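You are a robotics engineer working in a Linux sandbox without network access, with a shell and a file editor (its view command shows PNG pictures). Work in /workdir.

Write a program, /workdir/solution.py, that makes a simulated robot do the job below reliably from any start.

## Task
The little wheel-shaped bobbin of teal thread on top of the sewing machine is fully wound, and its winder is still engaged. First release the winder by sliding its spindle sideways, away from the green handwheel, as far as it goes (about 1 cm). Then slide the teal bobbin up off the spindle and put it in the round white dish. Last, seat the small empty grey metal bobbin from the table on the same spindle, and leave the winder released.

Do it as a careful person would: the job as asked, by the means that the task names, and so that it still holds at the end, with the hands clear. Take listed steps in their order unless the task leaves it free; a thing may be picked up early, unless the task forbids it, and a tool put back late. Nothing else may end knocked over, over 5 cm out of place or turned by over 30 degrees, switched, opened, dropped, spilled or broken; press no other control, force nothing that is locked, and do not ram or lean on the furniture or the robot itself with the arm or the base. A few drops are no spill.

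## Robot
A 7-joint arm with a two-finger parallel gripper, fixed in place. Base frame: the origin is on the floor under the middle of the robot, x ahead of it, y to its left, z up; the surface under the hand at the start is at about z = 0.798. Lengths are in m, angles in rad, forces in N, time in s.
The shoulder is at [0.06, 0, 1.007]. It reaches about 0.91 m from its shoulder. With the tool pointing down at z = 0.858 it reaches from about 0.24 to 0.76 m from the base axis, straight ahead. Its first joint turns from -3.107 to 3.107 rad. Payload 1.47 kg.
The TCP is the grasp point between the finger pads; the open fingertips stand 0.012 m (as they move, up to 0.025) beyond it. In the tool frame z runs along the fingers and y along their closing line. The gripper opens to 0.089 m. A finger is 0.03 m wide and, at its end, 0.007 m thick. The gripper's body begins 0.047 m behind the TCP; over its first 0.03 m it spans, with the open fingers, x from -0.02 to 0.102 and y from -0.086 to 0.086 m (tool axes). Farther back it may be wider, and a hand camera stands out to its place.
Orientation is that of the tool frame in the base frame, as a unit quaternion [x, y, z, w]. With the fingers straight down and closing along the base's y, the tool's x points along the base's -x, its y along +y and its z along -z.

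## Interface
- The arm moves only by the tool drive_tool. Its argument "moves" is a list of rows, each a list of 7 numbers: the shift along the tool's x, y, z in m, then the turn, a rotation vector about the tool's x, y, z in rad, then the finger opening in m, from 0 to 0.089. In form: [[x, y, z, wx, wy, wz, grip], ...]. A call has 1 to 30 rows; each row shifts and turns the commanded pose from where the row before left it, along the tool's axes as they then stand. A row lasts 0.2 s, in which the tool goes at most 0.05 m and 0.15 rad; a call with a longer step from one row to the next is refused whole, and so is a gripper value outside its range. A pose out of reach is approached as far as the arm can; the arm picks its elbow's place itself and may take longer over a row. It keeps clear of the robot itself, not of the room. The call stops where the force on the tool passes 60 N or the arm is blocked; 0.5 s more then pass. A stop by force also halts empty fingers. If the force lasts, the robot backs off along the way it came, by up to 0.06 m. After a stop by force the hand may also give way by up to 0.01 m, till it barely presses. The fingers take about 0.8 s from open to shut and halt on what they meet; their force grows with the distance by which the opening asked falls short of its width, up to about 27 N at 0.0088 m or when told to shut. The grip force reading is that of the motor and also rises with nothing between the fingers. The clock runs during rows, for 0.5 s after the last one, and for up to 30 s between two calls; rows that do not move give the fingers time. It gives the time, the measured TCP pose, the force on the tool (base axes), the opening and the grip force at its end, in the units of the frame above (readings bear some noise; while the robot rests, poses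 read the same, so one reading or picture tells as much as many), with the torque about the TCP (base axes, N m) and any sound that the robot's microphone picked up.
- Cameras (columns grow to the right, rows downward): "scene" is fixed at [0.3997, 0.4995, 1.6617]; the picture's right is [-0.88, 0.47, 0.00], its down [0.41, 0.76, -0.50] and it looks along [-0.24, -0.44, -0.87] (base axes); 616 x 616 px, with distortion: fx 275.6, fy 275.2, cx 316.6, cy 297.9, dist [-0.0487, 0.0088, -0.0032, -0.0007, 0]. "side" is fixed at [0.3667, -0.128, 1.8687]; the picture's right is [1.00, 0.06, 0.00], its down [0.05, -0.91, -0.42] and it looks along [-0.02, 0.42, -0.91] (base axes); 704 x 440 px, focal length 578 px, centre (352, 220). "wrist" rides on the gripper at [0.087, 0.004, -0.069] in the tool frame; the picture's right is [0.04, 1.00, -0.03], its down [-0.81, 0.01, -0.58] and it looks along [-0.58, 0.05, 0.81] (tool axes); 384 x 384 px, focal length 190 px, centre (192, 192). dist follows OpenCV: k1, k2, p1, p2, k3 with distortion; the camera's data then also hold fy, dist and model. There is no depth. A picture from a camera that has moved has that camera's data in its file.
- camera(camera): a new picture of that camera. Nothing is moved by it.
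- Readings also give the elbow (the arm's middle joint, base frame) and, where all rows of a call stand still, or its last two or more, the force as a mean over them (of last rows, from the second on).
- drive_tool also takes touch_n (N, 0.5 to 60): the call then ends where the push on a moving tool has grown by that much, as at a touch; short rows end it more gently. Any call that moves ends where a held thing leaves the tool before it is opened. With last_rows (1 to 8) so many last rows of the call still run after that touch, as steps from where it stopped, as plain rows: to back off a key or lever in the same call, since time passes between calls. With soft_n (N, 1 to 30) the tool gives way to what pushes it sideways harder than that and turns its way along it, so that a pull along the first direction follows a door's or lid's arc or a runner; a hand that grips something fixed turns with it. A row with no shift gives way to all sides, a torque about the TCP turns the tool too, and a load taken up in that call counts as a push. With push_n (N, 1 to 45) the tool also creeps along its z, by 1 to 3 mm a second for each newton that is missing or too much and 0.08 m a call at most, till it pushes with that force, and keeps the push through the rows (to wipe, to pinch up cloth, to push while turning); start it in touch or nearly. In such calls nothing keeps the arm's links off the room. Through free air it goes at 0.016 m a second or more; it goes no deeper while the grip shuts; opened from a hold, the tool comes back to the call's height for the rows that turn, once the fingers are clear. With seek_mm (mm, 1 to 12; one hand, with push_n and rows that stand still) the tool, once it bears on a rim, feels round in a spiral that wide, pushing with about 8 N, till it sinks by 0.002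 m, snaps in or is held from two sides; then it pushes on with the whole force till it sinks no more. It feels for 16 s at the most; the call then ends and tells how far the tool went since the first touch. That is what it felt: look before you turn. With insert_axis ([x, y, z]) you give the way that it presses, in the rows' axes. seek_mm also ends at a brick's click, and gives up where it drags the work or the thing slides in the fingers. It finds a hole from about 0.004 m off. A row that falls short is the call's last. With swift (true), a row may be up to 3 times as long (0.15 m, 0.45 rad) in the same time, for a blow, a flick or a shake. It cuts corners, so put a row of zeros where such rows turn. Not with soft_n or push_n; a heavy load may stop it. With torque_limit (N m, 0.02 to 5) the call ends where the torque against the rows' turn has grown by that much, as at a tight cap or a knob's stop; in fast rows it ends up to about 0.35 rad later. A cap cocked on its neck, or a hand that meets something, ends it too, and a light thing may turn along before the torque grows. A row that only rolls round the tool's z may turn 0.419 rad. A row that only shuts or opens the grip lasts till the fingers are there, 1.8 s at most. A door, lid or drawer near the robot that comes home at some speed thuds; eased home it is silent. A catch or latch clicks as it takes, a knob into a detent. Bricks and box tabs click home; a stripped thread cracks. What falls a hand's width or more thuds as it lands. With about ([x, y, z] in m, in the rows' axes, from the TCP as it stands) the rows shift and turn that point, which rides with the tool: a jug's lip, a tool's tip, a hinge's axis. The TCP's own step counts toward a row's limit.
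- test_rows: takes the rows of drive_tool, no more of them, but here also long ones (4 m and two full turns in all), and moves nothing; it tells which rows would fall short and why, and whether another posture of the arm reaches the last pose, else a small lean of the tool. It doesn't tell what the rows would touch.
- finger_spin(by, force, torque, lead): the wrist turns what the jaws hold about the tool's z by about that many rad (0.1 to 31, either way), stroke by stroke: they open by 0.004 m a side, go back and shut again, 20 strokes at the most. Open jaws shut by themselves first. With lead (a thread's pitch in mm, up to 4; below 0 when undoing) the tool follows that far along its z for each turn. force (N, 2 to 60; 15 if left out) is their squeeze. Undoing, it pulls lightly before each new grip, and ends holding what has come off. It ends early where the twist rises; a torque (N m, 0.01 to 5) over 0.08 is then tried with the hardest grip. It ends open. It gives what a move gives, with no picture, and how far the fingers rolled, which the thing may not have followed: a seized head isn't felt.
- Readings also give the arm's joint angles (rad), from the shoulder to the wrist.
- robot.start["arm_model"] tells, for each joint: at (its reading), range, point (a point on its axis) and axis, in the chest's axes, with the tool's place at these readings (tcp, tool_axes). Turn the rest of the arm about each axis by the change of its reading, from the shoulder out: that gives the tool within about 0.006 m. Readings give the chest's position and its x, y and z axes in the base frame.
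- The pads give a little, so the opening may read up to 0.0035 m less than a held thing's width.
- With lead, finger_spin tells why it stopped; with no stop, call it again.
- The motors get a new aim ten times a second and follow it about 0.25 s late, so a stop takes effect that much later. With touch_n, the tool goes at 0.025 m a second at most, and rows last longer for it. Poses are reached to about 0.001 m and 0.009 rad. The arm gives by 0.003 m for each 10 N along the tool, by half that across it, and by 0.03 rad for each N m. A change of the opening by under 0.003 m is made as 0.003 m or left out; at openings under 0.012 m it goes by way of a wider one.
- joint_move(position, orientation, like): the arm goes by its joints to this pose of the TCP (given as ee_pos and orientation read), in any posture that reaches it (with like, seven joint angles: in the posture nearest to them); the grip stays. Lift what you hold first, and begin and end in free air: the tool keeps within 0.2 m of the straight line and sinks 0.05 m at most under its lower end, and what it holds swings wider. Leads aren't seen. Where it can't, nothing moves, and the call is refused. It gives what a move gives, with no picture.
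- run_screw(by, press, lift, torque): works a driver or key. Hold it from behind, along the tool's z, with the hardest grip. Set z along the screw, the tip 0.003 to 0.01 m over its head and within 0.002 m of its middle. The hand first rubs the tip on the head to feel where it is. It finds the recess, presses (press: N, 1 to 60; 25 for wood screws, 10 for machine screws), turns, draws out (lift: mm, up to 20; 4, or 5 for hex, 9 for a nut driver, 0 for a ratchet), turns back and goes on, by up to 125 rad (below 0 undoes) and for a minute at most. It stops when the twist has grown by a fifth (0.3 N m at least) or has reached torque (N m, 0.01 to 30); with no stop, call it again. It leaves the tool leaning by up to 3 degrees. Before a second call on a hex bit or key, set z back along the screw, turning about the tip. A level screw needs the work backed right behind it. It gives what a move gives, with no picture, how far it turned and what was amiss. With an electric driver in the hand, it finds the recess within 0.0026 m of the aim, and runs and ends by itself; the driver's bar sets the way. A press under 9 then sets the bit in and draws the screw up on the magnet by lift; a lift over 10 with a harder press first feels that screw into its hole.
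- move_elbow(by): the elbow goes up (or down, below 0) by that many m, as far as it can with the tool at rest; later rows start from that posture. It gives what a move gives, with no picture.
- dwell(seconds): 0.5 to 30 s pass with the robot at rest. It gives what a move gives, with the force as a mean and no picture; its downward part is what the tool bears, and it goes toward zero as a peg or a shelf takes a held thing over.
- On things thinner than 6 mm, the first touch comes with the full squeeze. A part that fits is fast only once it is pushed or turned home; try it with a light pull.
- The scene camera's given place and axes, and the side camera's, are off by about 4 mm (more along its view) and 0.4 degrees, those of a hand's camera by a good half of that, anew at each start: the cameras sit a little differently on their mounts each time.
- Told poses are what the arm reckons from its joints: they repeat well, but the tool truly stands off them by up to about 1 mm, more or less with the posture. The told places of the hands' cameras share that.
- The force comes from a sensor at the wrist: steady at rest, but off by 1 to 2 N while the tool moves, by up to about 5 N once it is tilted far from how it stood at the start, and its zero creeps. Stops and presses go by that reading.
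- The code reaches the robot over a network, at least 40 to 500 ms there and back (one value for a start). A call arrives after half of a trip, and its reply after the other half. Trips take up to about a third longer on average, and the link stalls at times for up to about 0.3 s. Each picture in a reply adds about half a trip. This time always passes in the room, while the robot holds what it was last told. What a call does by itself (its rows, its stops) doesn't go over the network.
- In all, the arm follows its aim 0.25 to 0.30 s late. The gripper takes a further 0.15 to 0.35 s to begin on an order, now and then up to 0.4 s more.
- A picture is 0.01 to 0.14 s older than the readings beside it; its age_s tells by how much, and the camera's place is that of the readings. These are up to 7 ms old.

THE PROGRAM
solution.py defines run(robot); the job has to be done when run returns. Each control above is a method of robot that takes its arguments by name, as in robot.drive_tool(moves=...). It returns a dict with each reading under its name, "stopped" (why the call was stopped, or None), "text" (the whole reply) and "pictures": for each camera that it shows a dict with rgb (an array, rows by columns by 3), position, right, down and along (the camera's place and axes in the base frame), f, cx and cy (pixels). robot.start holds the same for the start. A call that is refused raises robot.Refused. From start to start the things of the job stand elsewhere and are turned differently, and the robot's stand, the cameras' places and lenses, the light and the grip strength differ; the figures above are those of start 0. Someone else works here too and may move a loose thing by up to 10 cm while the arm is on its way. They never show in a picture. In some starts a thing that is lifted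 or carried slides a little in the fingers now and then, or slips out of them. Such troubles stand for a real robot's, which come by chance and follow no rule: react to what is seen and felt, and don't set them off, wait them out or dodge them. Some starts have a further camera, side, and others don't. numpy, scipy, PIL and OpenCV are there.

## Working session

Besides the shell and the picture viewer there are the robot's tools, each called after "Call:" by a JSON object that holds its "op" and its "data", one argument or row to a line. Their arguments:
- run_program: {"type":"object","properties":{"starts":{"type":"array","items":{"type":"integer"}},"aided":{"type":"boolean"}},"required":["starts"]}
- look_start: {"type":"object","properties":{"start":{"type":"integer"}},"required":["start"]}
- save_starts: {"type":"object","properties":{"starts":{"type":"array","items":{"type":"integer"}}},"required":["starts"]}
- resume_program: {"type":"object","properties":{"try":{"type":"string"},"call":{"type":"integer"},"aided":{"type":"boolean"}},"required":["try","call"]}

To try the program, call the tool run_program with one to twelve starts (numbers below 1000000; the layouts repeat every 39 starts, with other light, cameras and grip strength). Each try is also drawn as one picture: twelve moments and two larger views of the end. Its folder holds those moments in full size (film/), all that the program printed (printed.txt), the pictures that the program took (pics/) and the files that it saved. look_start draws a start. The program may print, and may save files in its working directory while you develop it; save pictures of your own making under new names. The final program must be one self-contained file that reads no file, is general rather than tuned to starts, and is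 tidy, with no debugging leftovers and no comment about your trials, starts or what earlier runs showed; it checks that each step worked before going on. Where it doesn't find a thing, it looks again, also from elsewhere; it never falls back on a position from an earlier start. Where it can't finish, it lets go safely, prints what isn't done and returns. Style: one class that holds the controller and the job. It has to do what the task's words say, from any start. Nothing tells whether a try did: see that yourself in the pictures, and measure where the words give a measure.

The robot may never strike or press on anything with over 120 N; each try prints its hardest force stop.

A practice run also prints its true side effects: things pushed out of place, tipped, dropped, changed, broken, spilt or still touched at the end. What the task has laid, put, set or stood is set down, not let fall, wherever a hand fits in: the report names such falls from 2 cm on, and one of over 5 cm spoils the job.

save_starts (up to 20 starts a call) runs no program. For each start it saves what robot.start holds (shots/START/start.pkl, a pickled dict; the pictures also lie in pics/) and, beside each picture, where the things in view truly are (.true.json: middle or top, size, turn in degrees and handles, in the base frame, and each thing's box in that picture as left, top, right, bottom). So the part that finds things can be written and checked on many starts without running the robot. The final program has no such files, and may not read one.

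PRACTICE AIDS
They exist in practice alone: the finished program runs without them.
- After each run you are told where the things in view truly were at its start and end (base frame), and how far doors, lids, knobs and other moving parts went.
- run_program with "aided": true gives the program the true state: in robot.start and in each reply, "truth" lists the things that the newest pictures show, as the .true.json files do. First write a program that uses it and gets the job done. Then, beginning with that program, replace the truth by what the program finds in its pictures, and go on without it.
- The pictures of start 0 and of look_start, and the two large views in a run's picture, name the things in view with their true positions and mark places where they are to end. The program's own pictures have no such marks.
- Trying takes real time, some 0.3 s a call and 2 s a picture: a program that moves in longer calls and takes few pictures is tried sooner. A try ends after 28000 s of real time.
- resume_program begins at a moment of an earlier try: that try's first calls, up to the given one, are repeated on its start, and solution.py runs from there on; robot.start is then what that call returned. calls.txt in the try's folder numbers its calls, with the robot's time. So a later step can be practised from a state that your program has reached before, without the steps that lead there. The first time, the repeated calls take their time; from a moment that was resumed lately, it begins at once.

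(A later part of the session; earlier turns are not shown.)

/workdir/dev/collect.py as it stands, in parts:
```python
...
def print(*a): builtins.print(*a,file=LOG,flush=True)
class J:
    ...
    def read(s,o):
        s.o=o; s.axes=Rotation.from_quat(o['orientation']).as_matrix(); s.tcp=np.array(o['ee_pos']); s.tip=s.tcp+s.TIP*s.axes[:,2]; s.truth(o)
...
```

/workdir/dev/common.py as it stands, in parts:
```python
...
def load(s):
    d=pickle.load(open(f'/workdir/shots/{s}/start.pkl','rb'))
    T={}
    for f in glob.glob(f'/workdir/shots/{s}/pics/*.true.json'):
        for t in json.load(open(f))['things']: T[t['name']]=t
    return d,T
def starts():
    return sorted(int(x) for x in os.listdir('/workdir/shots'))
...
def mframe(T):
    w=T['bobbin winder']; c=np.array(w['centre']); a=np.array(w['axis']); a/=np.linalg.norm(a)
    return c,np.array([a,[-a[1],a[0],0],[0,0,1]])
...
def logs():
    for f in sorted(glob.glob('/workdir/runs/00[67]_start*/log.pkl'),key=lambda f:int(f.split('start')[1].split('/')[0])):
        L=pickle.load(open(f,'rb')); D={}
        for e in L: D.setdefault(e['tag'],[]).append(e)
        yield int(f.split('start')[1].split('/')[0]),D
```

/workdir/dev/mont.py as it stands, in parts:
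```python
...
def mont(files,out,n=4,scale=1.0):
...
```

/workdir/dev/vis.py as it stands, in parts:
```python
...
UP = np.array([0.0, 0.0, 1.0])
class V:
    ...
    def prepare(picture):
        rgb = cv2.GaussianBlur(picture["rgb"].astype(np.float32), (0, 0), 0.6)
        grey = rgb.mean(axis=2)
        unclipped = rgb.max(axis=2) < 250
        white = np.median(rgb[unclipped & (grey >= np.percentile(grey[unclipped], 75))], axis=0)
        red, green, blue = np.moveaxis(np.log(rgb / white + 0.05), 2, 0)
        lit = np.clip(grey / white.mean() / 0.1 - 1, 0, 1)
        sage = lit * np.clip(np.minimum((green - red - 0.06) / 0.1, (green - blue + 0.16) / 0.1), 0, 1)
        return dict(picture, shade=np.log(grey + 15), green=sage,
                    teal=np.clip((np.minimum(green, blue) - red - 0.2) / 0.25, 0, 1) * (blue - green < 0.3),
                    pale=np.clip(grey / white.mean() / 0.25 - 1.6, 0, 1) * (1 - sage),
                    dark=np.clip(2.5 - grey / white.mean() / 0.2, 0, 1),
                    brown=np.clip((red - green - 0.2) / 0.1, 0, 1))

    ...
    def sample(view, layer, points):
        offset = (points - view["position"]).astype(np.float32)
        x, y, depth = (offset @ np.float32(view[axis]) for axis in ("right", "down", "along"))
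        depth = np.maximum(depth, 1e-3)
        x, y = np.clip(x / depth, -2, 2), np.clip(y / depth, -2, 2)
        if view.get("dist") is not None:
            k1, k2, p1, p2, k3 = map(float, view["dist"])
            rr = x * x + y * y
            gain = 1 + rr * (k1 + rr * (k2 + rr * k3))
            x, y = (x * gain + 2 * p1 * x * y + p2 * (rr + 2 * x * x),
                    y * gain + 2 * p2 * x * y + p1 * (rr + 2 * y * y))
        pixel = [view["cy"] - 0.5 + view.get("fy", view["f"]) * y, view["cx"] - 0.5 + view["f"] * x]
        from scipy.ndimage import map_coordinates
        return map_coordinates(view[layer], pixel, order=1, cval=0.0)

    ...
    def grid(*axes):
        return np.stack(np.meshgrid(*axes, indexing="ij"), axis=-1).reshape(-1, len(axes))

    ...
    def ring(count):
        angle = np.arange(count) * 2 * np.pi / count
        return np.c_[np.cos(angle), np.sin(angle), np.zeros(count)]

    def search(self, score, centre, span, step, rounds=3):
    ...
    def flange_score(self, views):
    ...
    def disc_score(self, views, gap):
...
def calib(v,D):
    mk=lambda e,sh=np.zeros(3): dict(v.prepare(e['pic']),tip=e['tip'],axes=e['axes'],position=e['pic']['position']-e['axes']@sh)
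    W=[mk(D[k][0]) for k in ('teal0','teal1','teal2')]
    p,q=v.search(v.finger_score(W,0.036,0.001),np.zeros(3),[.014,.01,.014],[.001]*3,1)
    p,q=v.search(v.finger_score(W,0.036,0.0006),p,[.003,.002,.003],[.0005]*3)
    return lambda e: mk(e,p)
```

View /workdir/dev/a.png

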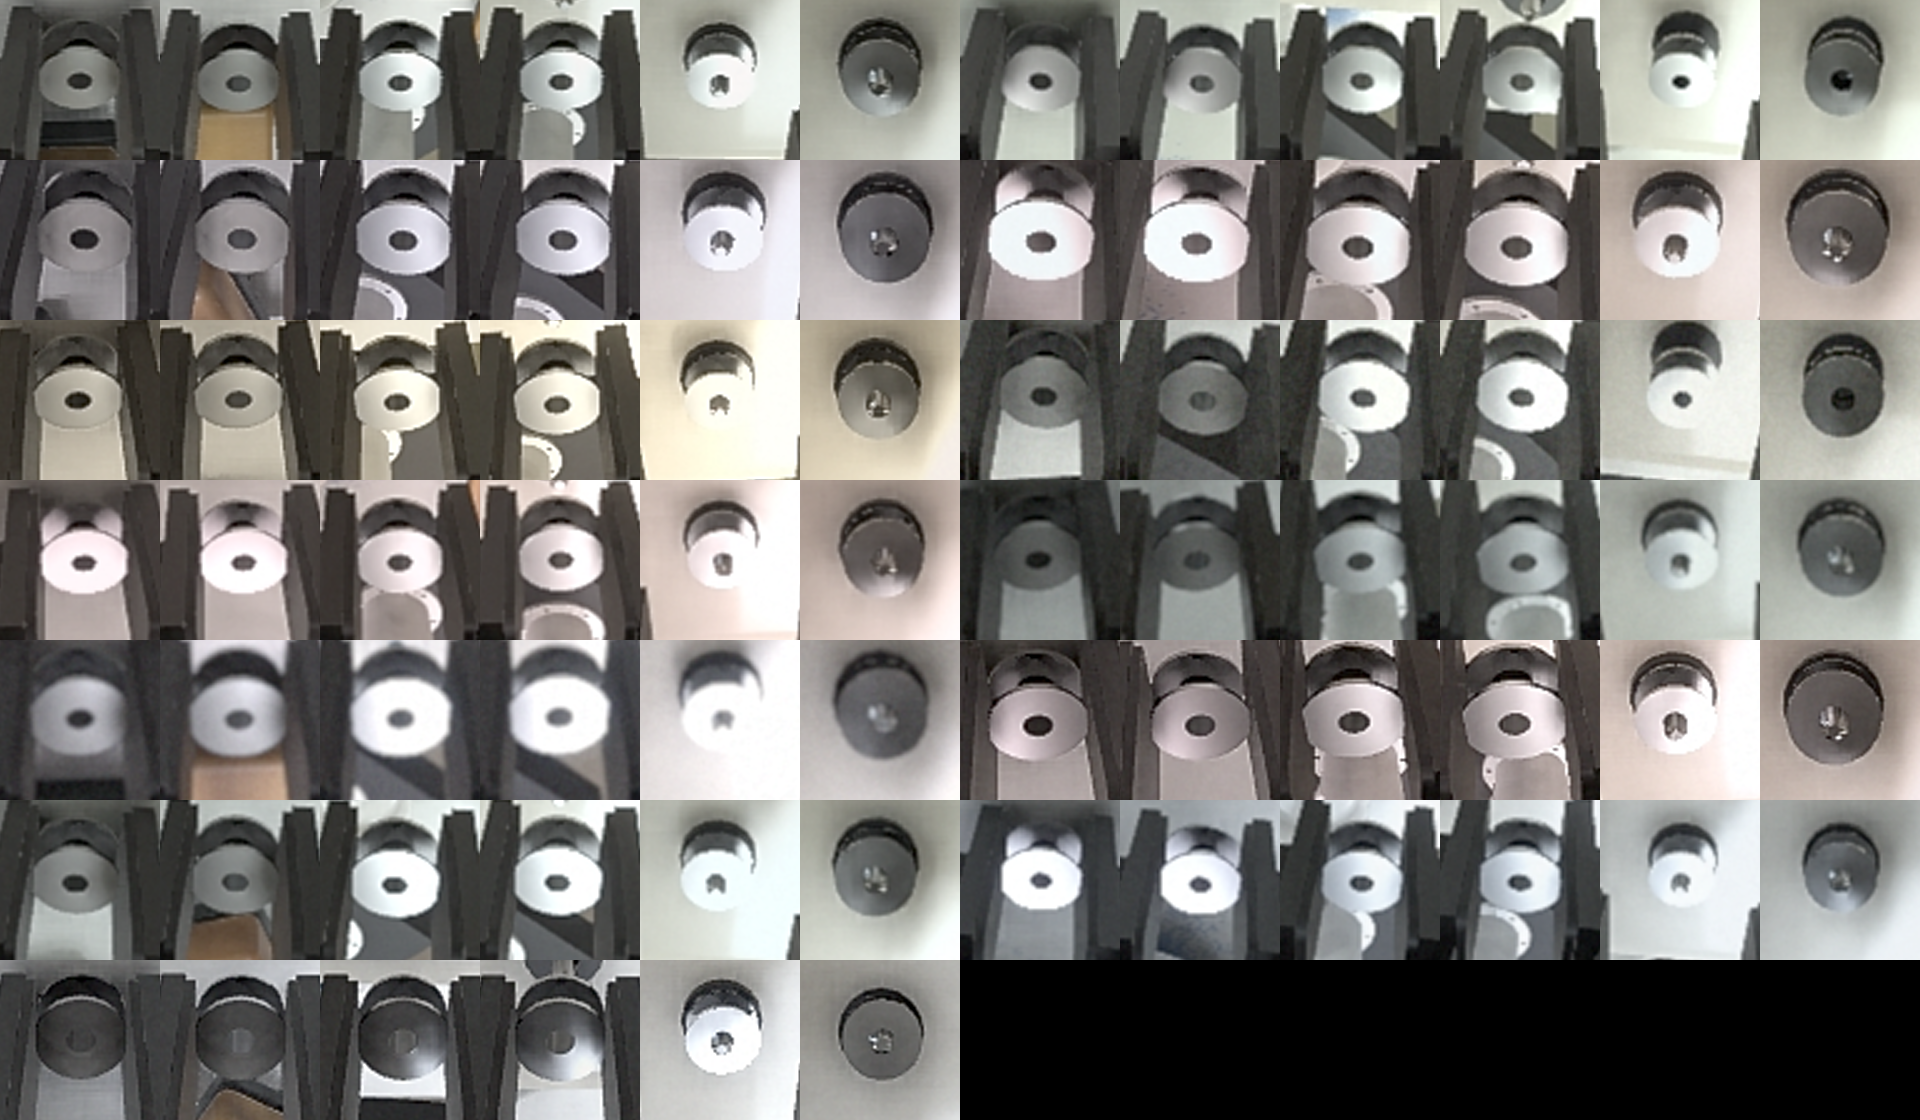

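```bash
cd /workdir/dev; cat > t6.py <<'E'
from common import *; from vis import *; import time,sys
np.set_printoptions(precision=1,suppress=True,linewidth=220)
v=V(); rng=np.random.default_rng(0)
def circle_score(views,circles,gap,eps):
    spokes=v.ring(32)
    def score(C):
        tot=0
        for view in views:
            to=(view['position']-C.mean(0))*[1,1,0]; facing=spokes@to/np.linalg.norm(to)
            N=np.concatenate([spokes[facing>=f] for r,dz,f in circles]); P=np.concatenate([r*spokes[facing>=f]+dz*UP for r,dz,f in circles])
            ac,al=(np.abs(v.sample(view,'shade',C[:,None]+P+gap*w)-v.sample(view,'shade',C[:,None]+P-gap*w)) for w in (N,np.cross(UP,N)))
            tot=tot+((ac-al)/(ac+al+eps)).mean(1)
        return tot/len(views)
    return score
BOB=((0.0031,0,-2),(0.0103,0,-2),(0.0103,-0.0112,0.4))
if __name__=='__main__':
  for gap,eps,B in ((0.0007,0.2,BOB),(0.0007,0.2,BOB[:2]),(0.001,0.3,BOB)):
    A=[]
    for s,D in logs():
        if 'bare1' not in D: continue
        mk=calib(v,D); o=[]; row=[]
        es=[D[k][0] for k in ('teal0','teal1','teal2')]; T=es[0]['T']; c,R=mframe(T); top=np.array(T['bobbin']['centre'])+0.00585*UP
        p,q=v.search(circle_score([mk(e) for e in es],B,gap,eps),top+rng.uniform(-.002,.002,3),[.006,.006,.008],[.0007]*3); o+=[1000*R@(p-top),'%.2f'%q]; row+=[*o[-2],q]
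        es=[D[k][-1] for k in ('empty1','empty2','empty3')]; top=np.array(es[-1]['T']['empty bobbin']['centre'])+0.00585*UP
        p,q=v.search(circle_score([mk(e) for e in es],B,gap,eps),top+rng.uniform(-.002,.002,3),[.006,.006,.008],[.0007]*3); o+=[1000*es[0]['axes'].T@(p-top),'%.2f'%q]; row+=[*o[-2],q]
        o+=['%.1f'%(1000*(p[2]-es[-1]['tip'][2]))]
        for k in ('held0','bare3','seat2'):
            e=D[k][0]; W=mk(e); t=e['T']['empty bobbin']; top=np.array(t['centre'])+0.00585*UP
            p,q=v.search(circle_score([W],B,gap,eps),top+rng.uniform(-.002,.002,3),[.01,.01,.01],[.0007]*3); o+=[1000*e['axes'].T@(p-top),'%.2f'%q]; row+=[*o[-2],q]
        if gap==0.0007 and len(B)==3: print(s,*o)
        A.append(row)
    np.set_printoptions(precision=2); print(np.mean(A,0)); print(np.std(A,0));np.set_printoptions(precision=1)
E
python3 t6.py; grep -h "PIC \(tealheld\|bare0\|dish0\|dish2\)" ../runs/00[67]*/log.txt | cut -c1-70
```

```text
1 [-0.5  0.6  1.2] 0.50 [ 0.5 -0.8 -1.1] 0.51 12.7 [-2.8 -0.1  2.2] 0.57 [-1.6  0.1  0.9] 0.66 [ 3.8  0.2 -7.8] 0.33
2 [-0.1  1.6  0.8] 0.52 [ 1.9 -0.2 -2.2] 0.47 12.9 [-3.6  0.   3.1] 0.51 [-0.4  0.2 -0.1] 0.56 [ 2.6  0.7 -6.4] 0.49
3 [ 0.2 -0.1 -1.2] 0.53 [ 0.6  0.5 -1. ] 0.48 11.6 [-3.8  0.6  3.9] 0.57 [-1.6  0.3  1.6] 0.71 [ 2.5  1.  -5.9] 0.38
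4 [-0.8  0.6  2.3] 0.52 [ 1.8 -1.  -2.1] 0.50 12.1 [ 1.3  0.1 -1.9] 0.64 [-1.8 -0.7 -0.3] 0.69 [ 3.2 -1.  -8.1] 0.36
5 [-1.2  1.2  1.3] 0.52 [ 0.8 -0.9 -0.7] 0.46 11.3 [ 1.6 -0.5 -1.3] 0.56 [-2.5 -0.9  0.8] 0.68 [ 2.9 -0.1 -7.2] 0.31
6 [-0.6  0.9  0.3] 0.50 [0.1 0.2 0.4] 0.46 10.8 [-3.4  0.8  4.5] 0.51 [0.  0.1 0.7] 0.66 [-1.5  1.   6.1] 0.56
7 [0.1 0.6 1. ] 0.48 [ 0.3  1.4 -1.5] 0.49 12.5 [ 0.   0.8 -1. ] 0.61 [ 0.2 -0.1 -0.2] 0.67 [ 3.4  0.2 -8.6] 0.34
9 [0.2 0.9 1.6] 0.46 [ 0.7 -0.8 -0.9] 0.45 11.3 [-3.7 -0.7  3.5] 0.48 [-2.3  0.3  1.2] 0.55 [ 3.2  0.2 -5.8] 0.35
10 [0.3 1.3 0.2] 0.47 [ 1.7  0.2 -1.4] 0.38 13.1 [ 1.3 -0.3 -1. ] 0.55 [ 1.3 -0.2 -0.4] 0.64 [ 3.9  0.2 -9.3] 0.39
11 [-2.3 -1.1 -0.7] 0.51 [-0.5 -0.7 -1. ] 0.50 11.4 [-1.1 -0.4 -0.5] 0.63 [-0.2 -1.2 -0.6] 0.58 [ 2.3 -1.4 -5.6] 0.40
12 [-1.8  1.8  1.2] 0.46 [ 0.7 -1.3 -2.1] 0.46 12.7 [-0.1 -1.2 -0.8] 0.50 [ 0.8 -0.7 -1.6] 0.67 [ 3.5 -2.1 -8.2] 0.35
13 [-0.7  0.9  1.3] 0.47 [ 1.1 -0.4 -1.1] 0.47 13.1 [ 1.9  0.1 -1.9] 0.58 [-3.5 -0.2  2.2] 0.60 [ 1.6 -0.4 -3.4] 0.33
22 [-0.5 -0.5 -1.3] 0.55 [-0.1  0.5  0.8] 0.42 8.1 [-2.2 -0.1  1.9] 0.38 [-3.  -0.3  1.8] 0.34 [  5.3   0.1 -10.2] 0.45
[-0.59  0.68  0.61  0.5   0.75 -0.26 -1.05  0.47 -1.11 -0.06  0.82  0.55 -1.12 -0.25  0.46  0.62  2.83 -0.1  -6.18  0.39]
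[0.76 0.79 1.06 0.03 0.7  0.74 0.86 0.03 2.15 0.56 2.3  0.07 1.45 0.47 1.06 0.09 1.51 0.88 3.94 0.07]
[-0.63  0.69  0.77  0.53  0.66 -0.27 -0.94  0.49  0.55 -0.04 -0.62  0.59  1.7  -0.26 -2.03  0.62  2.17 -0.19 -4.73  0.38]
[0.75 0.68 0.98 0.03 0.69 0.75 0.88 0.04 2.07 0.57 1.92 0.08 2.72 0.53 2.21 0.1  1.4  0.83 3.1  0.1 ]
[-0.59  0.64  0.6   0.47  0.72 -0.27 -1.03  0.45 -1.39 -0.14  1.08  0.51 -1.12 -0.3   0.47  0.59  3.05 -0.15 -7.11  0.36]
[0.75 0.76 1.14 0.03 0.73 0.76 0.8  0.03 2.32 0.55 2.33 0.08 1.69 0.48 1.28 0.1  1.45 0.84 3.63 0.06]
PIC tealheld ('bobbin', array([-0.2, -0.3, -6.2]), 0) ('empty bobbin',
PIC bare0 ('bobbin', array([ 0.5, -0.3, -6.5]), 0) ('empty bobbin', [0
PIC dish0 ('bobbin', array([-0.4, -0.3, -6. ]), 0) ('empty bobbin', [0
PIC dish2 ('bobbin', array([-0.2, -0.6, -6. ]), 1) ('empty bobbin', [0
PIC tealheld ('bobbin', array([ 0.2,  1.3, -4.8]), 3) ('empty bobbin',
PIC bare0 ('bobbin', array([-0.5,  1.9, -5.1]), 3) ('empty bobbin', [0
PIC dish0 ('bobbin', array([-0. ,  1.3, -4.7]), 3) ('empty bobbin', [0
PIC dish2 ('bobbin', array([ 0.6,  1. , -4.2]), 3) ('empty bobbin', [0
PIC tealheld ('bobbin', array([-0.6,  1.4, -5. ]), 2) ('empty bobbin',
PIC bare0 ('bobbin', array([-0.3,  1.6, -5.3]), 2) ('empty bobbin', [0
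PIC dish0 ('bobbin', array([-0.6,  0.9, -4.6]), 1) ('empty bobbin', [0
PIC dish2 ('bobbin', array([-0.6,  0.8, -5.8]), 2) ('empty bobbin', [0
PIC tealheld ('bobbin', array([-0.3,  0.2, -5.8]), 1) ('empty bobbin',
PIC bare0 ('bobbin', array([-1. ,  0.2, -5.8]), 0) ('empty bobbin', [0
PIC dish0 ('bobbin', array([-0.3,  0. , -6.2]), 0) ('empty bobbin', [0
PIC dish2 ('bobbin', array([-0.4, -0.2, -5.9]), 0) ('empty bobbin', [0
PIC tealheld ('bobbin', array([ 0.1, -0.4, -6. ]), 1) ('empty bobbin',
PIC bare0 ('bobbin', array([ 0.9,  0.1, -5.9]), 1) ('empty bobbin', [0
PIC dish0 ('bobbin', array([ 0.7, -0.5, -6. ]), 3) ('empty bobbin', [0
PIC dish2 ('bobbin', array([ 0.1, -0.1, -6.1]), 3) ('empty bobbin', [0
PIC tealheld ('bobbin', array([-0.4,  0.1, -8.5]), 0) ('empty bobbin',
PIC bare0 ('bobbin', array([-0.1,  0.6, -8.6]), 1) ('empty bobbin', [0
PIC dish0 ('bobbin', array([ 0.4, -0.2, -8.6]), 1) ('empty bobbin', [0
PIC dish2 ('bobbin', array([-0.4,  0.2, -7.8]), 1) ('empty bobbin', [0
PIC tealheld ('bobbin', array([ 0.1, -0. , -6.8]), 3) ('empty bobbin',
PIC bare0 ('bobbin', array([ 0.3, -0.3, -5.8]), 3) ('empty bobbin', [0
PIC dish0 ('bobbin', array([ 0.7,  0. , -7.4]), 3) ('empty bobbin', [0
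PIC dish2 ('bobbin', array([-0.5,  0.4, -7.1]), 3) ('empty bobbin', [0
PIC tealheld ('bobbin', array([ 0. ,  0.6, -6.2]), 0) ('empty bobbin',
PIC bare0 ('bobbin', array([ 0.7,  0.3, -6. ]), 0) ('empty bobbin', [0
PIC dish0 ('bobbin', array([ 0.4,  0.6, -6.1]), 1) ('empty bobbin', [0
PIC dish2 ('bobbin', array([-0.7,  0.1, -6.5]), 0) ('empty bobbin', [0
PIC tealheld ('bobbin', array([-0.6, -0.9, -6.8]), 7) ('empty bobbin',
PIC bare0 ('bobbin', array([-0.7, -0.4, -8.1]), 3) ('empty bobbin', [0
PIC dish0 ('bobbin', array([-0.9,  0.9, -7.5]), 3) ('empty bobbin', [0
PIC dish2 ('bobbin', array([-0.4, -0.7, -8.3]), 2) ('empty bobbin', [0
PIC tealheld ('bobbin', array([ 0. , -0.4, -5.6]), 6) ('empty bobbin',
PIC bare0 ('bobbin', array([ 0.1, -0.7, -5.5]), 5) ('empty bobbin', [0
PIC dish0 ('bobbin', array([ 0. ,  0.2, -4.8]), 1) ('empty bobbin', [0
PIC dish2 ('bobbin', array([ 0.4, -0.6, -5.5]), 2) ('empty bobbin', [0
PIC tealheld ('bobbin', array([-1. , -0.2, -4.9]), 1) ('empty bobbin',
PIC bare0 ('bobbin', array([-1.1,  0.4, -5.6]), 1) ('empty bobbin', [0
PIC dish0 ('bobbin', array([-0.8,  0.5, -5.4]), 1) ('empty bobbin', [0
PIC dish2 ('bobbin', array([-1.1,  0.5, -4.2]), 1) ('empty bobbin', [0
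PIC tealheld ('bobbin', array([ 0.9, -0.7, -5.2]), 4) ('empty bobbin',
PIC bare0 ('bobbin', array([-0.1, -0.8, -5.4]), 2) ('empty bobbin', [0
PIC dish0 ('bobbin', array([ 0.8, -0.8, -4.5]), 2) ('empty bobbin', [0
PIC dish2 ('bobbin', array([ 1.5, -0.8, -5.3]), 1) ('empty bobbin', [0
```

```bash
cd /workdir/dev; python3 - <<'E'
s=open('vis.py').read()
s=s.replace('''        from scipy.ndimage import map_coordinates
        return map_coordinates(view[layer], pixel, order=1, cval=0.0)''','''        r,c=(np.float32(p).reshape(len(p),-1) for p in pixel)
        return cv2.remap(view[layer],c,r,cv2.INTER_LINEAR).reshape(x.shape)''')
open('vis.py','w').write(s)
E
cat > t7.py <<'E'
from common import *; from vis import *; import time,sys
np.set_printoptions(precision=1,suppress=True,linewidth=220)
v=V(); rng=np.random.default_rng(0)
def circle_score(views,circles,eps=0.2,px=1.1,n=24):
    spokes=v.ring(n)
    def score(C):
        tot=0
        for view in views:
            to=(view['position']-C.mean(0)); gap=px*np.linalg.norm(to)/view['f']; to[2]=0; facing=spokes@to/np.linalg.norm(to)
            N=np.concatenate([spokes[facing>=f] for r,dz,f in circles]); P=np.concatenate([r*spokes[facing>=f]+dz*UP for r,dz,f in circles])
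            ac,al=(np.abs(v.sample(view,'shade',C[:,None]+(P+gap*w))-v.sample(view,'shade',C[:,None]+(P-gap*w))) for w in (N,np.cross(UP,N)))
            tot=tot+((ac-al)/(ac+al+eps)).mean(1)
        return tot/len(views)
    return score
BOB=((0.0031,0,-2),(0.0103,0,-2),(0.0103,-0.0112,0.4))
for s,D in logs():
    mk=calib(v,D); o=[]; t=time.time()
    for es in (D['table'],D['empty1'][-1:],D['empty2'][-1:]):
        T=es[-1]['T']; c,R=mframe(T); W=[mk(e) for e in es]; top=np.array(T['empty bobbin']['centre'])+0.00585*UP
        G=c+v.grid(np.arange(-.3,.3,.002),np.arange(-.42,-.09,.002),[-0.275+0.0117])@R if len(es)>1 else top+v.grid(np.arange(-.1,.1,.001),np.arange(-.1,.1,.001),[0])
        G=G[np.linalg.norm(G-T['bobbin']['centre'],axis=1)>0.035]
        for sc in (v.flange_score(W),circle_score(W,BOB[:2])):
            val=np.concatenate([sc(G[i:i+5000]) for i in range(0,len(G),5000)]); near=np.linalg.norm(G-top,axis=1)<0.022
            o+=['%.2f/%.2f'%(val[near].max(),val[~near].max())]
        o+=['|']
    print(s,*o,round(time.time()-t,1))
E
python3 t7.py
```

```text
1 0.97/0.35 0.44/0.12 | 1.67/0.79 0.53/0.17 | 1.75/0.70 0.62/0.15 | 1.4
2 0.49/0.29 0.35/0.16 | 1.39/0.58 0.48/0.19 | 1.67/0.82 0.49/0.29 | 1.4
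3 0.88/0.37 0.39/0.13 | 1.37/0.57 0.47/0.14 | 1.65/0.66 0.51/0.13 | 1.2
4 1.15/0.34 0.47/0.12 | 1.42/0.57 0.49/0.13 | 1.53/0.66 0.48/0.15 | 1.2
5 0.82/0.31 0.38/0.13 | 1.43/0.64 0.46/0.21 | 1.81/0.77 0.53/0.16 | 1.2
6 0.50/0.36 0.31/0.13 | 1.33/0.54 0.50/0.15 | 1.41/0.66 0.50/0.27 | 1.3
7 0.95/0.33 0.35/0.12 | 1.31/0.56 0.46/0.18 | 1.52/0.71 0.47/0.15 | 1.4
8 1.16/0.37 0.48/0.12 | 1.49/0.57 0.48/0.17 | 1.70/0.67 0.51/0.17 | 1.3
9 0.62/0.24 0.34/0.15 | 1.45/0.47 0.54/0.13 | 1.73/0.71 0.50/0.14 | 1.3
10 0.46/0.27 0.30/0.13 | 0.73/0.54 0.30/0.20 | 1.54/0.76 0.46/0.16 | 1.3
11 1.31/0.37 0.53/0.13 | 1.34/0.59 0.49/0.17 | 1.68/0.71 0.50/0.16 | 1.2
12 0.81/0.32 0.38/0.14 | 1.40/0.68 0.50/0.18 | 1.45/0.90 0.52/0.15 | 1.2
13 0.95/0.31 0.46/0.13 | 1.37/0.43 0.47/0.16 | 1.47/0.60 0.44/0.14 | 1.3
22 1.19/0.38 0.48/0.20 | 1.34/0.74 0.48/0.19 | 1.20/0.98 0.41/0.23 | 1.2
```

```bash
cd /workdir/dev; cat > t8.py <<'E'
from common import *; from vis import *; import time,sys; from mont import mont
np.set_printoptions(precision=1,suppress=True,linewidth=220)
v=V(); rng=np.random.default_rng(0)
def cs(views,circles,eps=0.2,px=1.1,n=32):
    spokes=v.ring(n)
    def score(C):
        tot=0
        for view in views:
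            to=(view['position']-C[:,:3].mean(0)); gap=px*np.linalg.norm(to)/view['f']; to[2]=0; facing=spokes@to/np.linalg.norm(to)
            A=[spokes[(facing>=lo)&(facing<=hi)] for r,dz,lo,hi in circles]
            N=np.concatenate(A); P=np.concatenate([c[0]*a+c[1]*UP for c,a in zip(circles,A)])
            Q=C[:,None,:3]+P+(C[:,3,None,None]*N if C.shape[1]>3 else 0)
            ac,al=(np.abs(v.sample(view,'shade',Q+gap*w)-v.sample(view,'shade',Q-gap*w)) for w in (N,np.cross(UP,N)))
            tot=tot+((ac-al)/(ac+al+eps)).mean(1)
        return tot/len(views)
    return score
def tealness(W,top):
    sp=v.ring(32); to=(W['position']-top)*[1,1,0]; return v.sample(W,'teal',top-0.006*UP+0.0095*sp[sp@to>0.7*np.linalg.norm(to)]).mean()
print([round(1000*(T['bobbin winder']['centre'][2]-T['sewing machine']['foot_top_z'][0])) for T in (load(s)[1] for s in starts())])
ims=[]
for s,D in logs():
    mk=calib(v,D); o=[]; t=time.time()
    for k,n in (('teal2','bobbin'),('indish0','bobbin'),('empty2','empty bobbin')):
        e=D[k][-1]; o+=['%.2f'%tealness(mk(e),np.array(e['T'][n]['centre'])+0.00585*UP)]
    for es in (D['table'],D['dish1'],D['dish2']):
        T=es[-1]['T']; c,R=mframe(T); W=[mk(e) for e in es]; dc=np.array(T['sorting dish']['top'])
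        G=np.r_[dc,0]+v.grid(np.arange(-.15,.15,.003),np.arange(-.15,.15,.003),[0],np.arange(-.006,.007,.003))+[.001,.001,0,0] if len(es)>1 else np.r_[dc,0]+v.grid(np.arange(-.06,.06,.0015),np.arange(-.06,.06,.0015),[0],np.arange(-.006,.007,.0015))
        o+=['|']
        for eps in (0.05,0.2):
            sc=cs(W,((0.059,0.028,-1,1),),eps); val=np.concatenate([sc(G[i:i+5000]) for i in range(0,len(G),5000)]); d=np.linalg.norm(G[:,:3]-dc,axis=1)
            o+=['%.2f/%.2f/%.2f'%(val[d<.012].max(),val[d>.012].max(),val[d>.05].max()),'%d'%(1000*d[np.argmax(val)])]
    if 'bare1' in D:
        es=[D[k][0] for k in ('bare1','bare2','bare3')]; sp=np.array(es[0]['T']['bobbin winder spindle']['top']); W=[mk(e) for e in es]
        p0,q=v.search(v.disc_score(W,0.0006),sp,[.004]*3,[.0007]*3)
        p,q=v.search(cs(W,((0.012,0,-.9,0.1),(0.012,-0.0035,0.1,1)),0.6),sp,[.004]*3,[.0007]*3); o+=['|',1000*R@(p-p0),'%.2f'%q]
        W=[mk(D[k][0]) for k in ('seat1','seat2')]
        p2,q=v.search(cs(W,((0.0103,0.0117,-1,1),(0.012,-0.0035,0.1,1))),sp,[.006]*3,[.0007]*3); o+=[1000*R@(p2-p),'%.2f'%q]
    print(s,*o)
    W=mk(D['table'][0]); im=W['rgb'][:,:,::-1].copy(); im[W['brown']>0.5]=(0,0,255); ims.append(im)
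mont(ims,'a.png',5,0.8)
E
python3 t8.py
```

```text
Traceback (most recent call last):
  File "/workdir/dev/t8.py", line 19, in <module>
    print([round(1000*(T['bobbin winder']['centre'][2]-T['sewing machine']['foot_top_z'][0])) for T in (load(s)[1] for s in starts())])
                                                       ~^^^^^^^^^^^^^^^^^^
KeyError: 'sewing machine'
```

View /workdir/dev/a.png

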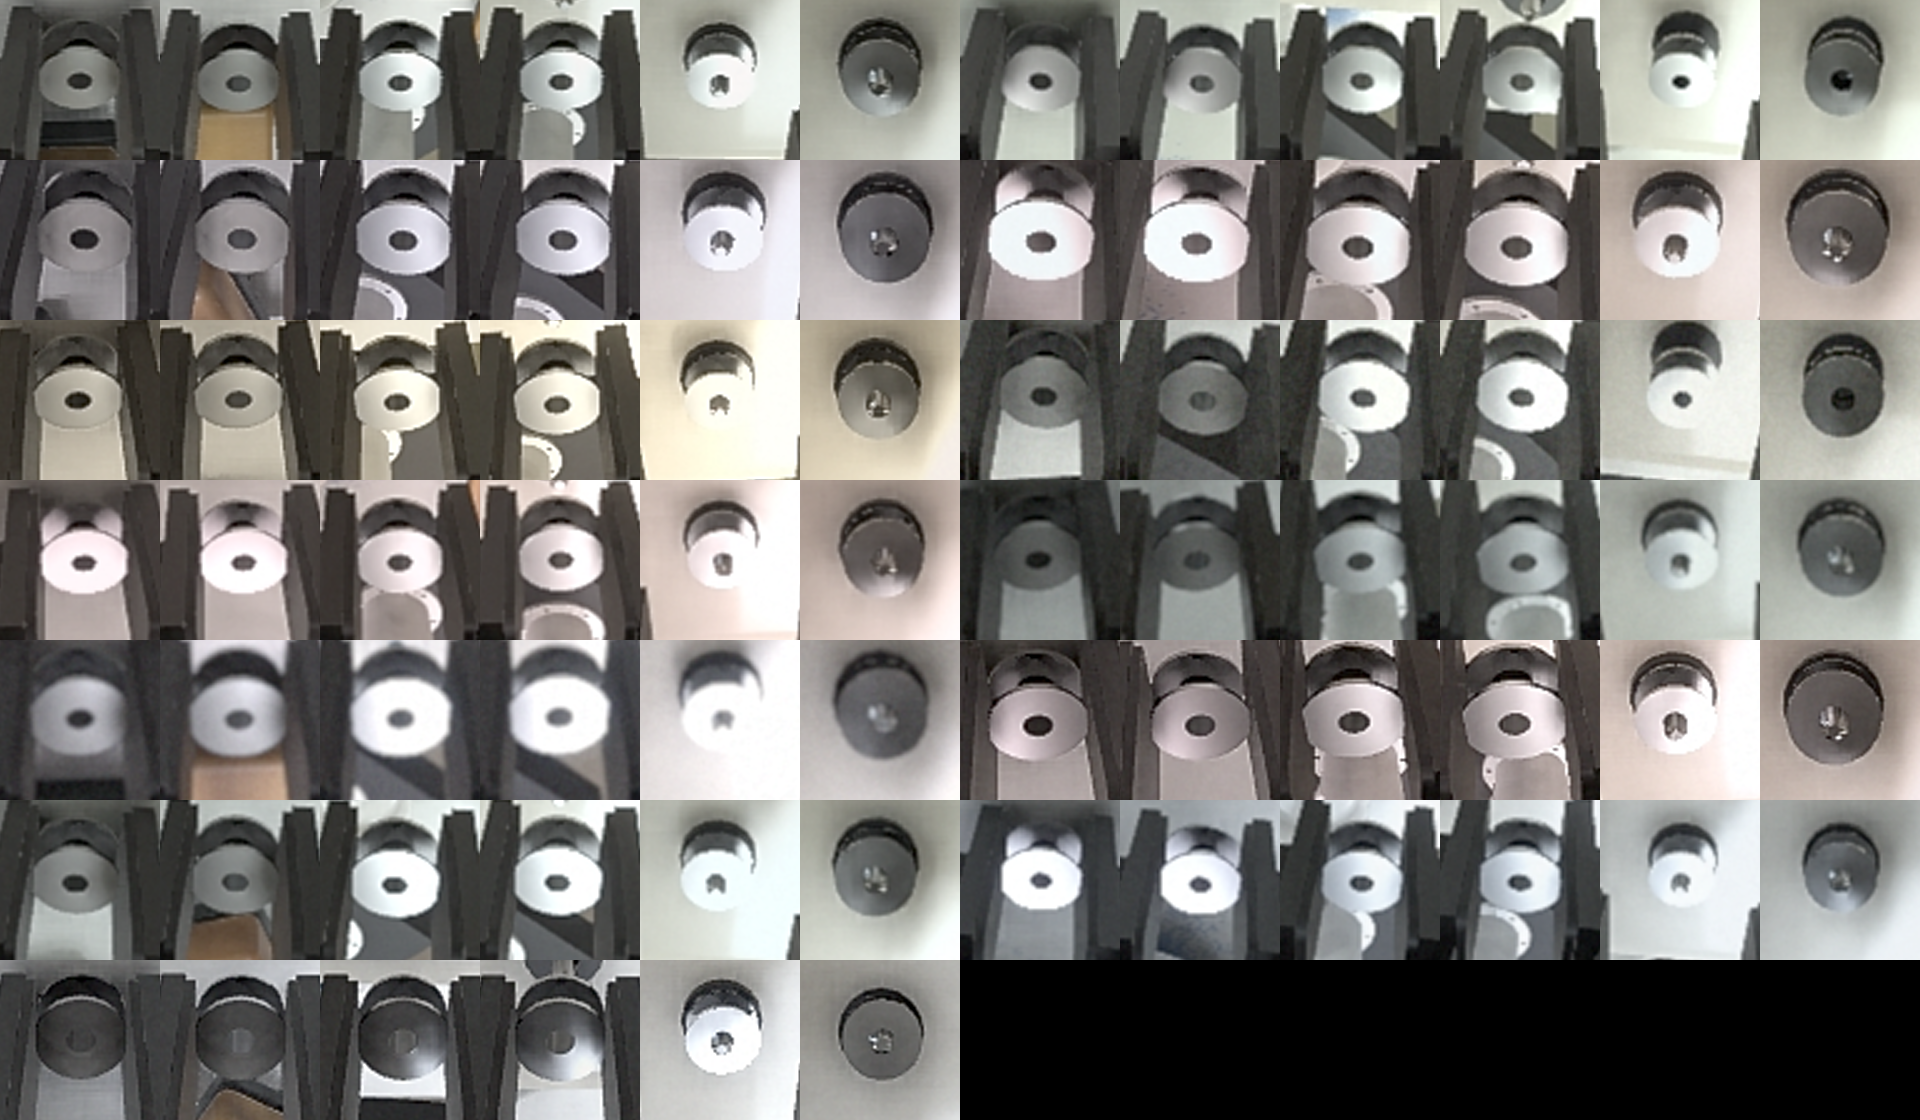

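```bash
cd /workdir/dev; sed -i "s/for T in (load(s)\[1\] for s in starts())\]/for T in (load(s)[1] for s in starts()) if 'sewing machine' in T]/" t8.py; python3 t8.py
```

```text
[275, 275, 274, 274, 275, 275, 275, 275, 274]
1 1.00 0.70 0.00 | 0.51/0.44/0.21 1 0.33/0.27/0.16 1 | 0.57/0.43/0.16 1 0.35/0.23/0.12 1 | 0.44/0.23/0.21 2 0.26/0.15/0.15 0 | [ 0.2  0.1 -0.4] 0.51 [0.  1.  1.9] 0.48
2 0.72 0.32 0.00 | 0.49/0.42/0.28 4 0.30/0.25/0.17 4 | 0.52/0.37/0.18 3 0.30/0.19/0.14 3 | 0.41/0.24/0.20 1 0.26/0.16/0.14 1 | [0.1 0.2 0.3] 0.50 [-0.2 -0.4  0.3] 0.40
3 0.89 0.32 0.00 | 0.58/0.38/0.20 2 0.41/0.22/0.16 2 | 0.59/0.34/0.26 0 0.38/0.18/0.18 0 | 0.43/0.23/0.18 1 0.29/0.14/0.14 1 | [-0.1 -0.   0.1] 0.51 [ 0.7 -0.   0.5] 0.55
4 0.92 0.51 0.00 | 0.53/0.43/0.21 5 0.33/0.26/0.13 5 | 0.53/0.29/0.16 1 0.32/0.14/0.10 1 | 0.43/0.22/0.20 0 0.29/0.15/0.15 0 | [-0.1 -0.2 -0.5] 0.47 [0.3 1.6 2.4] 0.49
5 0.95 0.36 0.00 | 0.57/0.40/0.26 1 0.38/0.23/0.15 1 | 0.56/0.34/0.16 3 0.37/0.16/0.14 2 | 0.42/0.19/0.19 1 0.30/0.16/0.16 1 | [ 0.  -0.1 -0.3] 0.52 [0.2 0.8 1.4] 0.44
6 0.84 0.02 0.00 | 0.49/0.33/0.28 4 0.29/0.18/0.18 1 | 0.47/0.31/0.19 1 0.28/0.14/0.11 3 | 0.38/0.21/0.21 2 0.22/0.13/0.13 2 | [0.1 0.2 0.2] 0.49 [ 0.2 -1.1  0.9] 0.37
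7 0.86 0.54 0.00 | 0.59/0.40/0.25 2 0.38/0.22/0.16 2 | 0.58/0.35/0.15 1 0.37/0.16/0.11 1 | 0.44/0.28/0.26 0 0.31/0.19/0.19 0 | [-0.1  0.1 -0.1] 0.52 [0.1 2.1 3.2] 0.44
8 0.95 0.51 0.00 | 0.53/0.43/0.26 4 0.34/0.26/0.17 1 | 0.55/0.36/0.17 1 0.36/0.21/0.13 0 | 0.46/0.23/0.19 1 0.32/0.16/0.16 1
9 0.89 0.02 0.00 | 0.52/0.44/0.20 4 0.32/0.26/0.16 4 | 0.50/0.36/0.16 3 0.30/0.20/0.09 3 | 0.37/0.24/0.19 2 0.23/0.16/0.16 2 | [-0.   0.2  0.3] 0.47 [0.7 1.1 1.6] 0.47
10 0.55 0.01 0.00 | 0.56/0.40/0.28 1 0.34/0.22/0.20 2 | 0.55/0.31/0.17 1 0.36/0.16/0.12 0 | 0.39/0.22/0.21 1 0.25/0.15/0.15 1 | [-0.1  0.2  0. ] 0.42 [0.4 1.  2.4] 0.46
11 0.84 0.49 0.00 | 0.58/0.39/0.21 2 0.38/0.22/0.15 2 | 0.58/0.35/0.24 2 0.39/0.18/0.17 2 | 0.41/0.27/0.23 1 0.28/0.18/0.18 1 | [ 0.1 -0.2 -0.6] 0.50 [-0.1  1.4  2.5] 0.48
12 0.81 0.55 0.00 | 0.55/0.40/0.29 1 0.35/0.22/0.18 1 | 0.53/0.35/0.17 1 0.34/0.19/0.12 1 | 0.38/0.22/0.18 1 0.25/0.14/0.14 1 | [-0.   0.1  0.1] 0.47 [-0.2  0.5  1.3] 0.51
13 0.90 0.55 0.00 | 0.54/0.46/0.21 4 0.34/0.28/0.15 4 | 0.53/0.35/0.15 2 0.35/0.22/0.10 1 | 0.39/0.29/0.16 0 0.24/0.13/0.12 0 | [-0.   0.2 -0.1] 0.48 [0.6 1.4 3.4] 0.44
22 0.82 0.79 0.00 | 0.53/0.40/0.17 1 0.34/0.21/0.13 1 | 0.54/0.33/0.17 0 0.32/0.15/0.12 0 | 0.34/0.24/0.24 2 0.23/0.18/0.18 2 | [-0.1 -0.3 -0.9] 0.48 [0.4 0.7 1.5] 0.59
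```

View /workdir/dev/a.png

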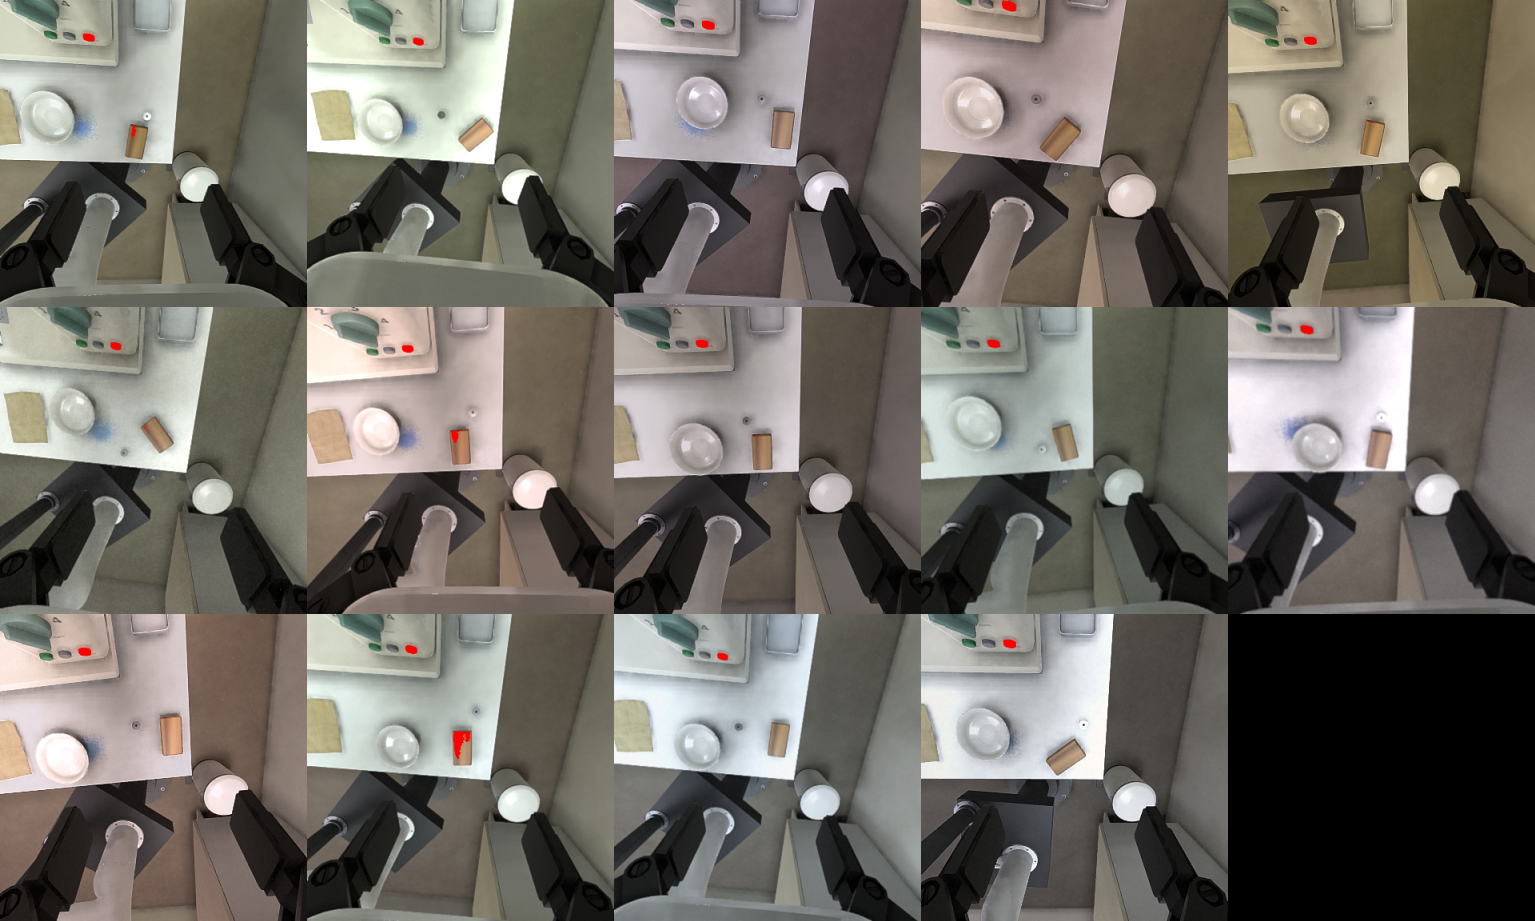

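```bash
cd /workdir/dev; sed -i 's/return dict(picture, shade/return dict(picture, rg=red-green, rb=red-blue, tl=(green+blue)\/2-red, shade/' vis.py; cat > t9.py <<'E'
from common import *; from vis import *
from scipy.spatial.transform import Rotation
np.set_printoptions(precision=2,suppress=True,linewidth=220)
v=V()
def tealness(W,top):
    sp=v.ring(32); to=(W['position']-top)*[1,1,0]; return v.sample(W,'tl',top-0.006*UP+0.0095*sp[sp@to>0.7*np.linalg.norm(to)]).mean()
for s,D in logs():
    mk=calib(v,D); o=[]
    for k,n in (('teal2','bobbin'),('dish2','bobbin'),('indish0','bobbin'),('empty2','empty bobbin'),('empty3','empty bobbin'),('seat1','empty bobbin')):
        if k in D: e=D[k][-1]; o+=['%5.2f'%tealness(mk(e),np.array(e['T'][n]['centre'])+0.00585*UP)]
    T=D['empty3'][-1]['T']; b=T['felt dusting block']; P=b['centre']+v.grid(np.linspace(-.038,.038,9),np.linspace(-.019,.019,5),[.012])@Rotation.from_euler('z',b['yaw'],degrees=True).as_matrix().T
    W=mk(D['table'][0]); c,R=mframe(T); Q=c+v.grid(np.linspace(-.1,.15,20),np.linspace(-.15,-.11,5),[-.275])@R
    for l in ('rg','rb'): o+=[l,np.percentile(v.sample(W,l,P),[10,50]),np.percentile(v.sample(W,l,Q),[50,95])]
    print(s,*o)
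E
python3 t9.py
```

```text
1  0.81  0.84  0.45  0.02 -0.04  0.02 rg [0.19 0.21] [0. 0.] rb [0.48 0.54] [-0.    0.01]
2  0.47  0.70  0.29  0.03 -0.00  0.01 rg [0.19 0.21] [-0.02 -0.01] rb [0.33 0.38] [-0.01 -0.  ]
3  0.55  0.53  0.31  0.02  0.01  0.03 rg [0.16 0.16] [-0.    0.01] rb [0.3  0.34] [0.   0.05]
4  0.62  0.61  0.36 -0.02 -0.01  0.02 rg [0.16 0.17] [0.01 0.02] rb [0.42 0.46] [0.   0.02]
5  0.71  0.89  0.32  0.03  0.02  0.03 rg [0.18 0.19] [0.   0.01] rb [0.44 0.5 ] [0.01 0.04]
6  0.55  0.92  0.15  0.01  0.00  0.02 rg [0.18 0.21] [-0.01 -0.  ] rb [0.31 0.38] [-0.02 -0.01]
7  0.63  0.77  0.38 -0.02 -0.01  0.02 rg [0.2  0.22] [-0.01 -0.01] rb [0.39 0.45] [-0.02 -0.01]
8  0.67  0.62  0.40  0.01  0.01 rg [0.18 0.19] [-0.01 -0.  ] rb [0.37 0.42] [-0.02 -0.01]
9  0.57  0.77  0.16  0.02 -0.00  0.02 rg [0.16 0.17] [-0.    0.01] rb [0.31 0.37] [-0.    0.01]
10  0.39  0.65  0.17  0.04  0.06  0.08 rg [0.16 0.17] [0.   0.01] rb [0.28 0.33] [0.   0.01]
11  0.56  0.62  0.34 -0.01 -0.02  0.02 rg [0.18 0.19] [-0.01 -0.  ] rb [0.33 0.39] [-0.02 -0.01]
12  0.57  0.66  0.36  0.02  0.03  0.04 rg [0.23 0.25] [-0.01 -0.  ] rb [0.37 0.44] [-0.01  0.  ]
13  0.59  0.70  0.40  0.03  0.01  0.05 rg [0.16 0.17] [-0.01 -0.01] rb [0.31 0.36] [-0.03 -0.03]
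22  0.53  0.43  0.49  0.01 -0.00  0.06 rg [0.17 0.18] [-0.  0.] rb [0.35 0.39] [-0.    0.01]
```

```bash
cd /workdir/dev; grep -h "^lean" ../runs/00[67]*/log.txt | tr '\n' ' '; echo; grep -h "short\|blocked\|sound" ../runs/00[67]*/log.txt | cut -c1-420 | head -12; python3 - <<'E'
from common import *
from scipy.spatial.transform import Rotation
UP=np.array([0,0,1.])
def frame(h,t):
    x=np.array([np.cos(h),np.sin(h),0]); return np.c_[x,np.cross(-UP,x),-UP]@Rotation.from_rotvec([0,t,0]).as_matrix()
o=[]
for s in starts():
    d,T=load(s); c,R=mframe(T); sh=np.array(d['chest position'])+d['arm_model']['point'][0]; H=np.arctan2(R[1,1],R[1,0])
    o.append((s,*[round(float(next(l for l in np.arange(0,1,.02) if np.linalg.norm(c+z*UP-frame(H,l)@[.076,0,.272]-sh)<.638)),2) for z in (.05,.03)]))
print(o); print(d['arm_model']); print(d['chest position'],d['ee_pos'])
print([np.round(load(s)[0]['ee_pos'],2).tolist() for s in starts()])
E
sed -n '/PIC bare3/,$p' ../runs/006_start22/log.txt | cut -c1-150
```

```text
lean 0.0 lean 0.0 lean 0.0 lean 0.0 lean 0.06 lean 0.0 lean 0.0 lean 0.0 lean 0.0 lean 0.0 lean 0.0 lean 0.0 
[(0, 0.0, 0.0), (1, 0.0, 0.0), (2, 0.06, 0.02), (3, 0.0, 0.0), (4, 0.0, 0.0), (5, 0.0, 0.0), (6, 0.0, 0.0), (7, 0.0, 0.0), (8, 0.0, 0.0), (9, 0.0, 0.0), (10, 0.0, 0.0), (11, 0.0, 0.0), (12, 0.0, 0.0), (13, 0.0, 0.0), (14, 0.0, 0.0), (15, 0.02, 0.0), (16, 0.0, 0.0), (17, 0.12, 0.08), (18, 0.1, 0.06), (19, 0.08, 0.04), (20, 0.0, 0.0), (21, 0.08, 0.02), (22, 0.22, 0.18), (23, 0.0, 0.0), (24, 0.0, 0.0), (25, 0.0, 0.0), (26, 0.0, 0.0)]
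{'at': [1.07722, -0.24539, 0.05166, 1.20218, 0.01536, 2.18358, -2.00713], 'range': [[-3.05433, 3.05433], [-2.02458, 2.05949], [-3.05433, 3.05433], [-0.05236, 3.15905], [-3.05433, 3.05433], [-1.65806, 3.10669], [-3.05433, 3.05433]], 'point': [[0.06, 0.0, 0.0], [0.06, 0.0, 0.0], [0.0263, -0.0627, 0.2842], [0.048, -0.0166, 0.297], [0.146, 0.1974, 0.5575], [0.146, 0.1974, 0.5575], [0.1781, 0.2664, 0.4606]], 'axis': [[0.0, 0.0, 1.0], [-0.8806, 0.4738, 0.0], [-0.1151, -0.2139, 0.9701], [-0.9032, 0.4291, -0.0125], [0.3443, 0.7416, 0.5758], [-0.907, 0.4211, 0.0], [0.0003, 0.0006, -1.0]], 'slides': [False, False, False, False, False, False, False], 'tcp': [0.1781, 0.2665, 0.3108], 'tool_axes': [[-1.0, -0.0017, -0.0003], [-0.0017, 1.0, 0.0006], [0.0003, 0.0006, -1.0]]}
[-0.0001, 0.0, 1.0069] [0.1781, 0.2666, 1.3176]
[[0.25, 0.3, 1.26], [0.28, 0.15, 1.29], [0.23, 0.32, 1.25], [0.22, 0.33, 1.26], [0.28, 0.16, 1.31], [0.27, -0.29, 1.26], [0.27, 0.28, 1.26], [0.15, 0.28, 1.26], [0.34, 0.17, 1.25], [0.32, -0.04, 1.29], [0.3, 0.12, 1.26], [0.39, 0.0, 1.25], [0.23, 0.31, 1.28], [0.31, 0.07, 1.31], [0.36, 0.16, 1.26], [0.16, 0.28, 1.27], [0.16, 0.28, 1.28], [0.39, 0.06, 1.25], [0.32, -0.01, 1.3], [0.12, 0.3, 1.27], [0.3, 0.22, 1.25], [0.29, 0.13, 1.3], [0.28, 0.28, 1.25], [0.19, 0.34, 1.25], [0.13, 0.37, 1.25], [0.29, -0.26, 1.26], [0.18, 0.27, 1.32]]sed: can't read ../runs/006_start22/log.txt: No such file or directory
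```

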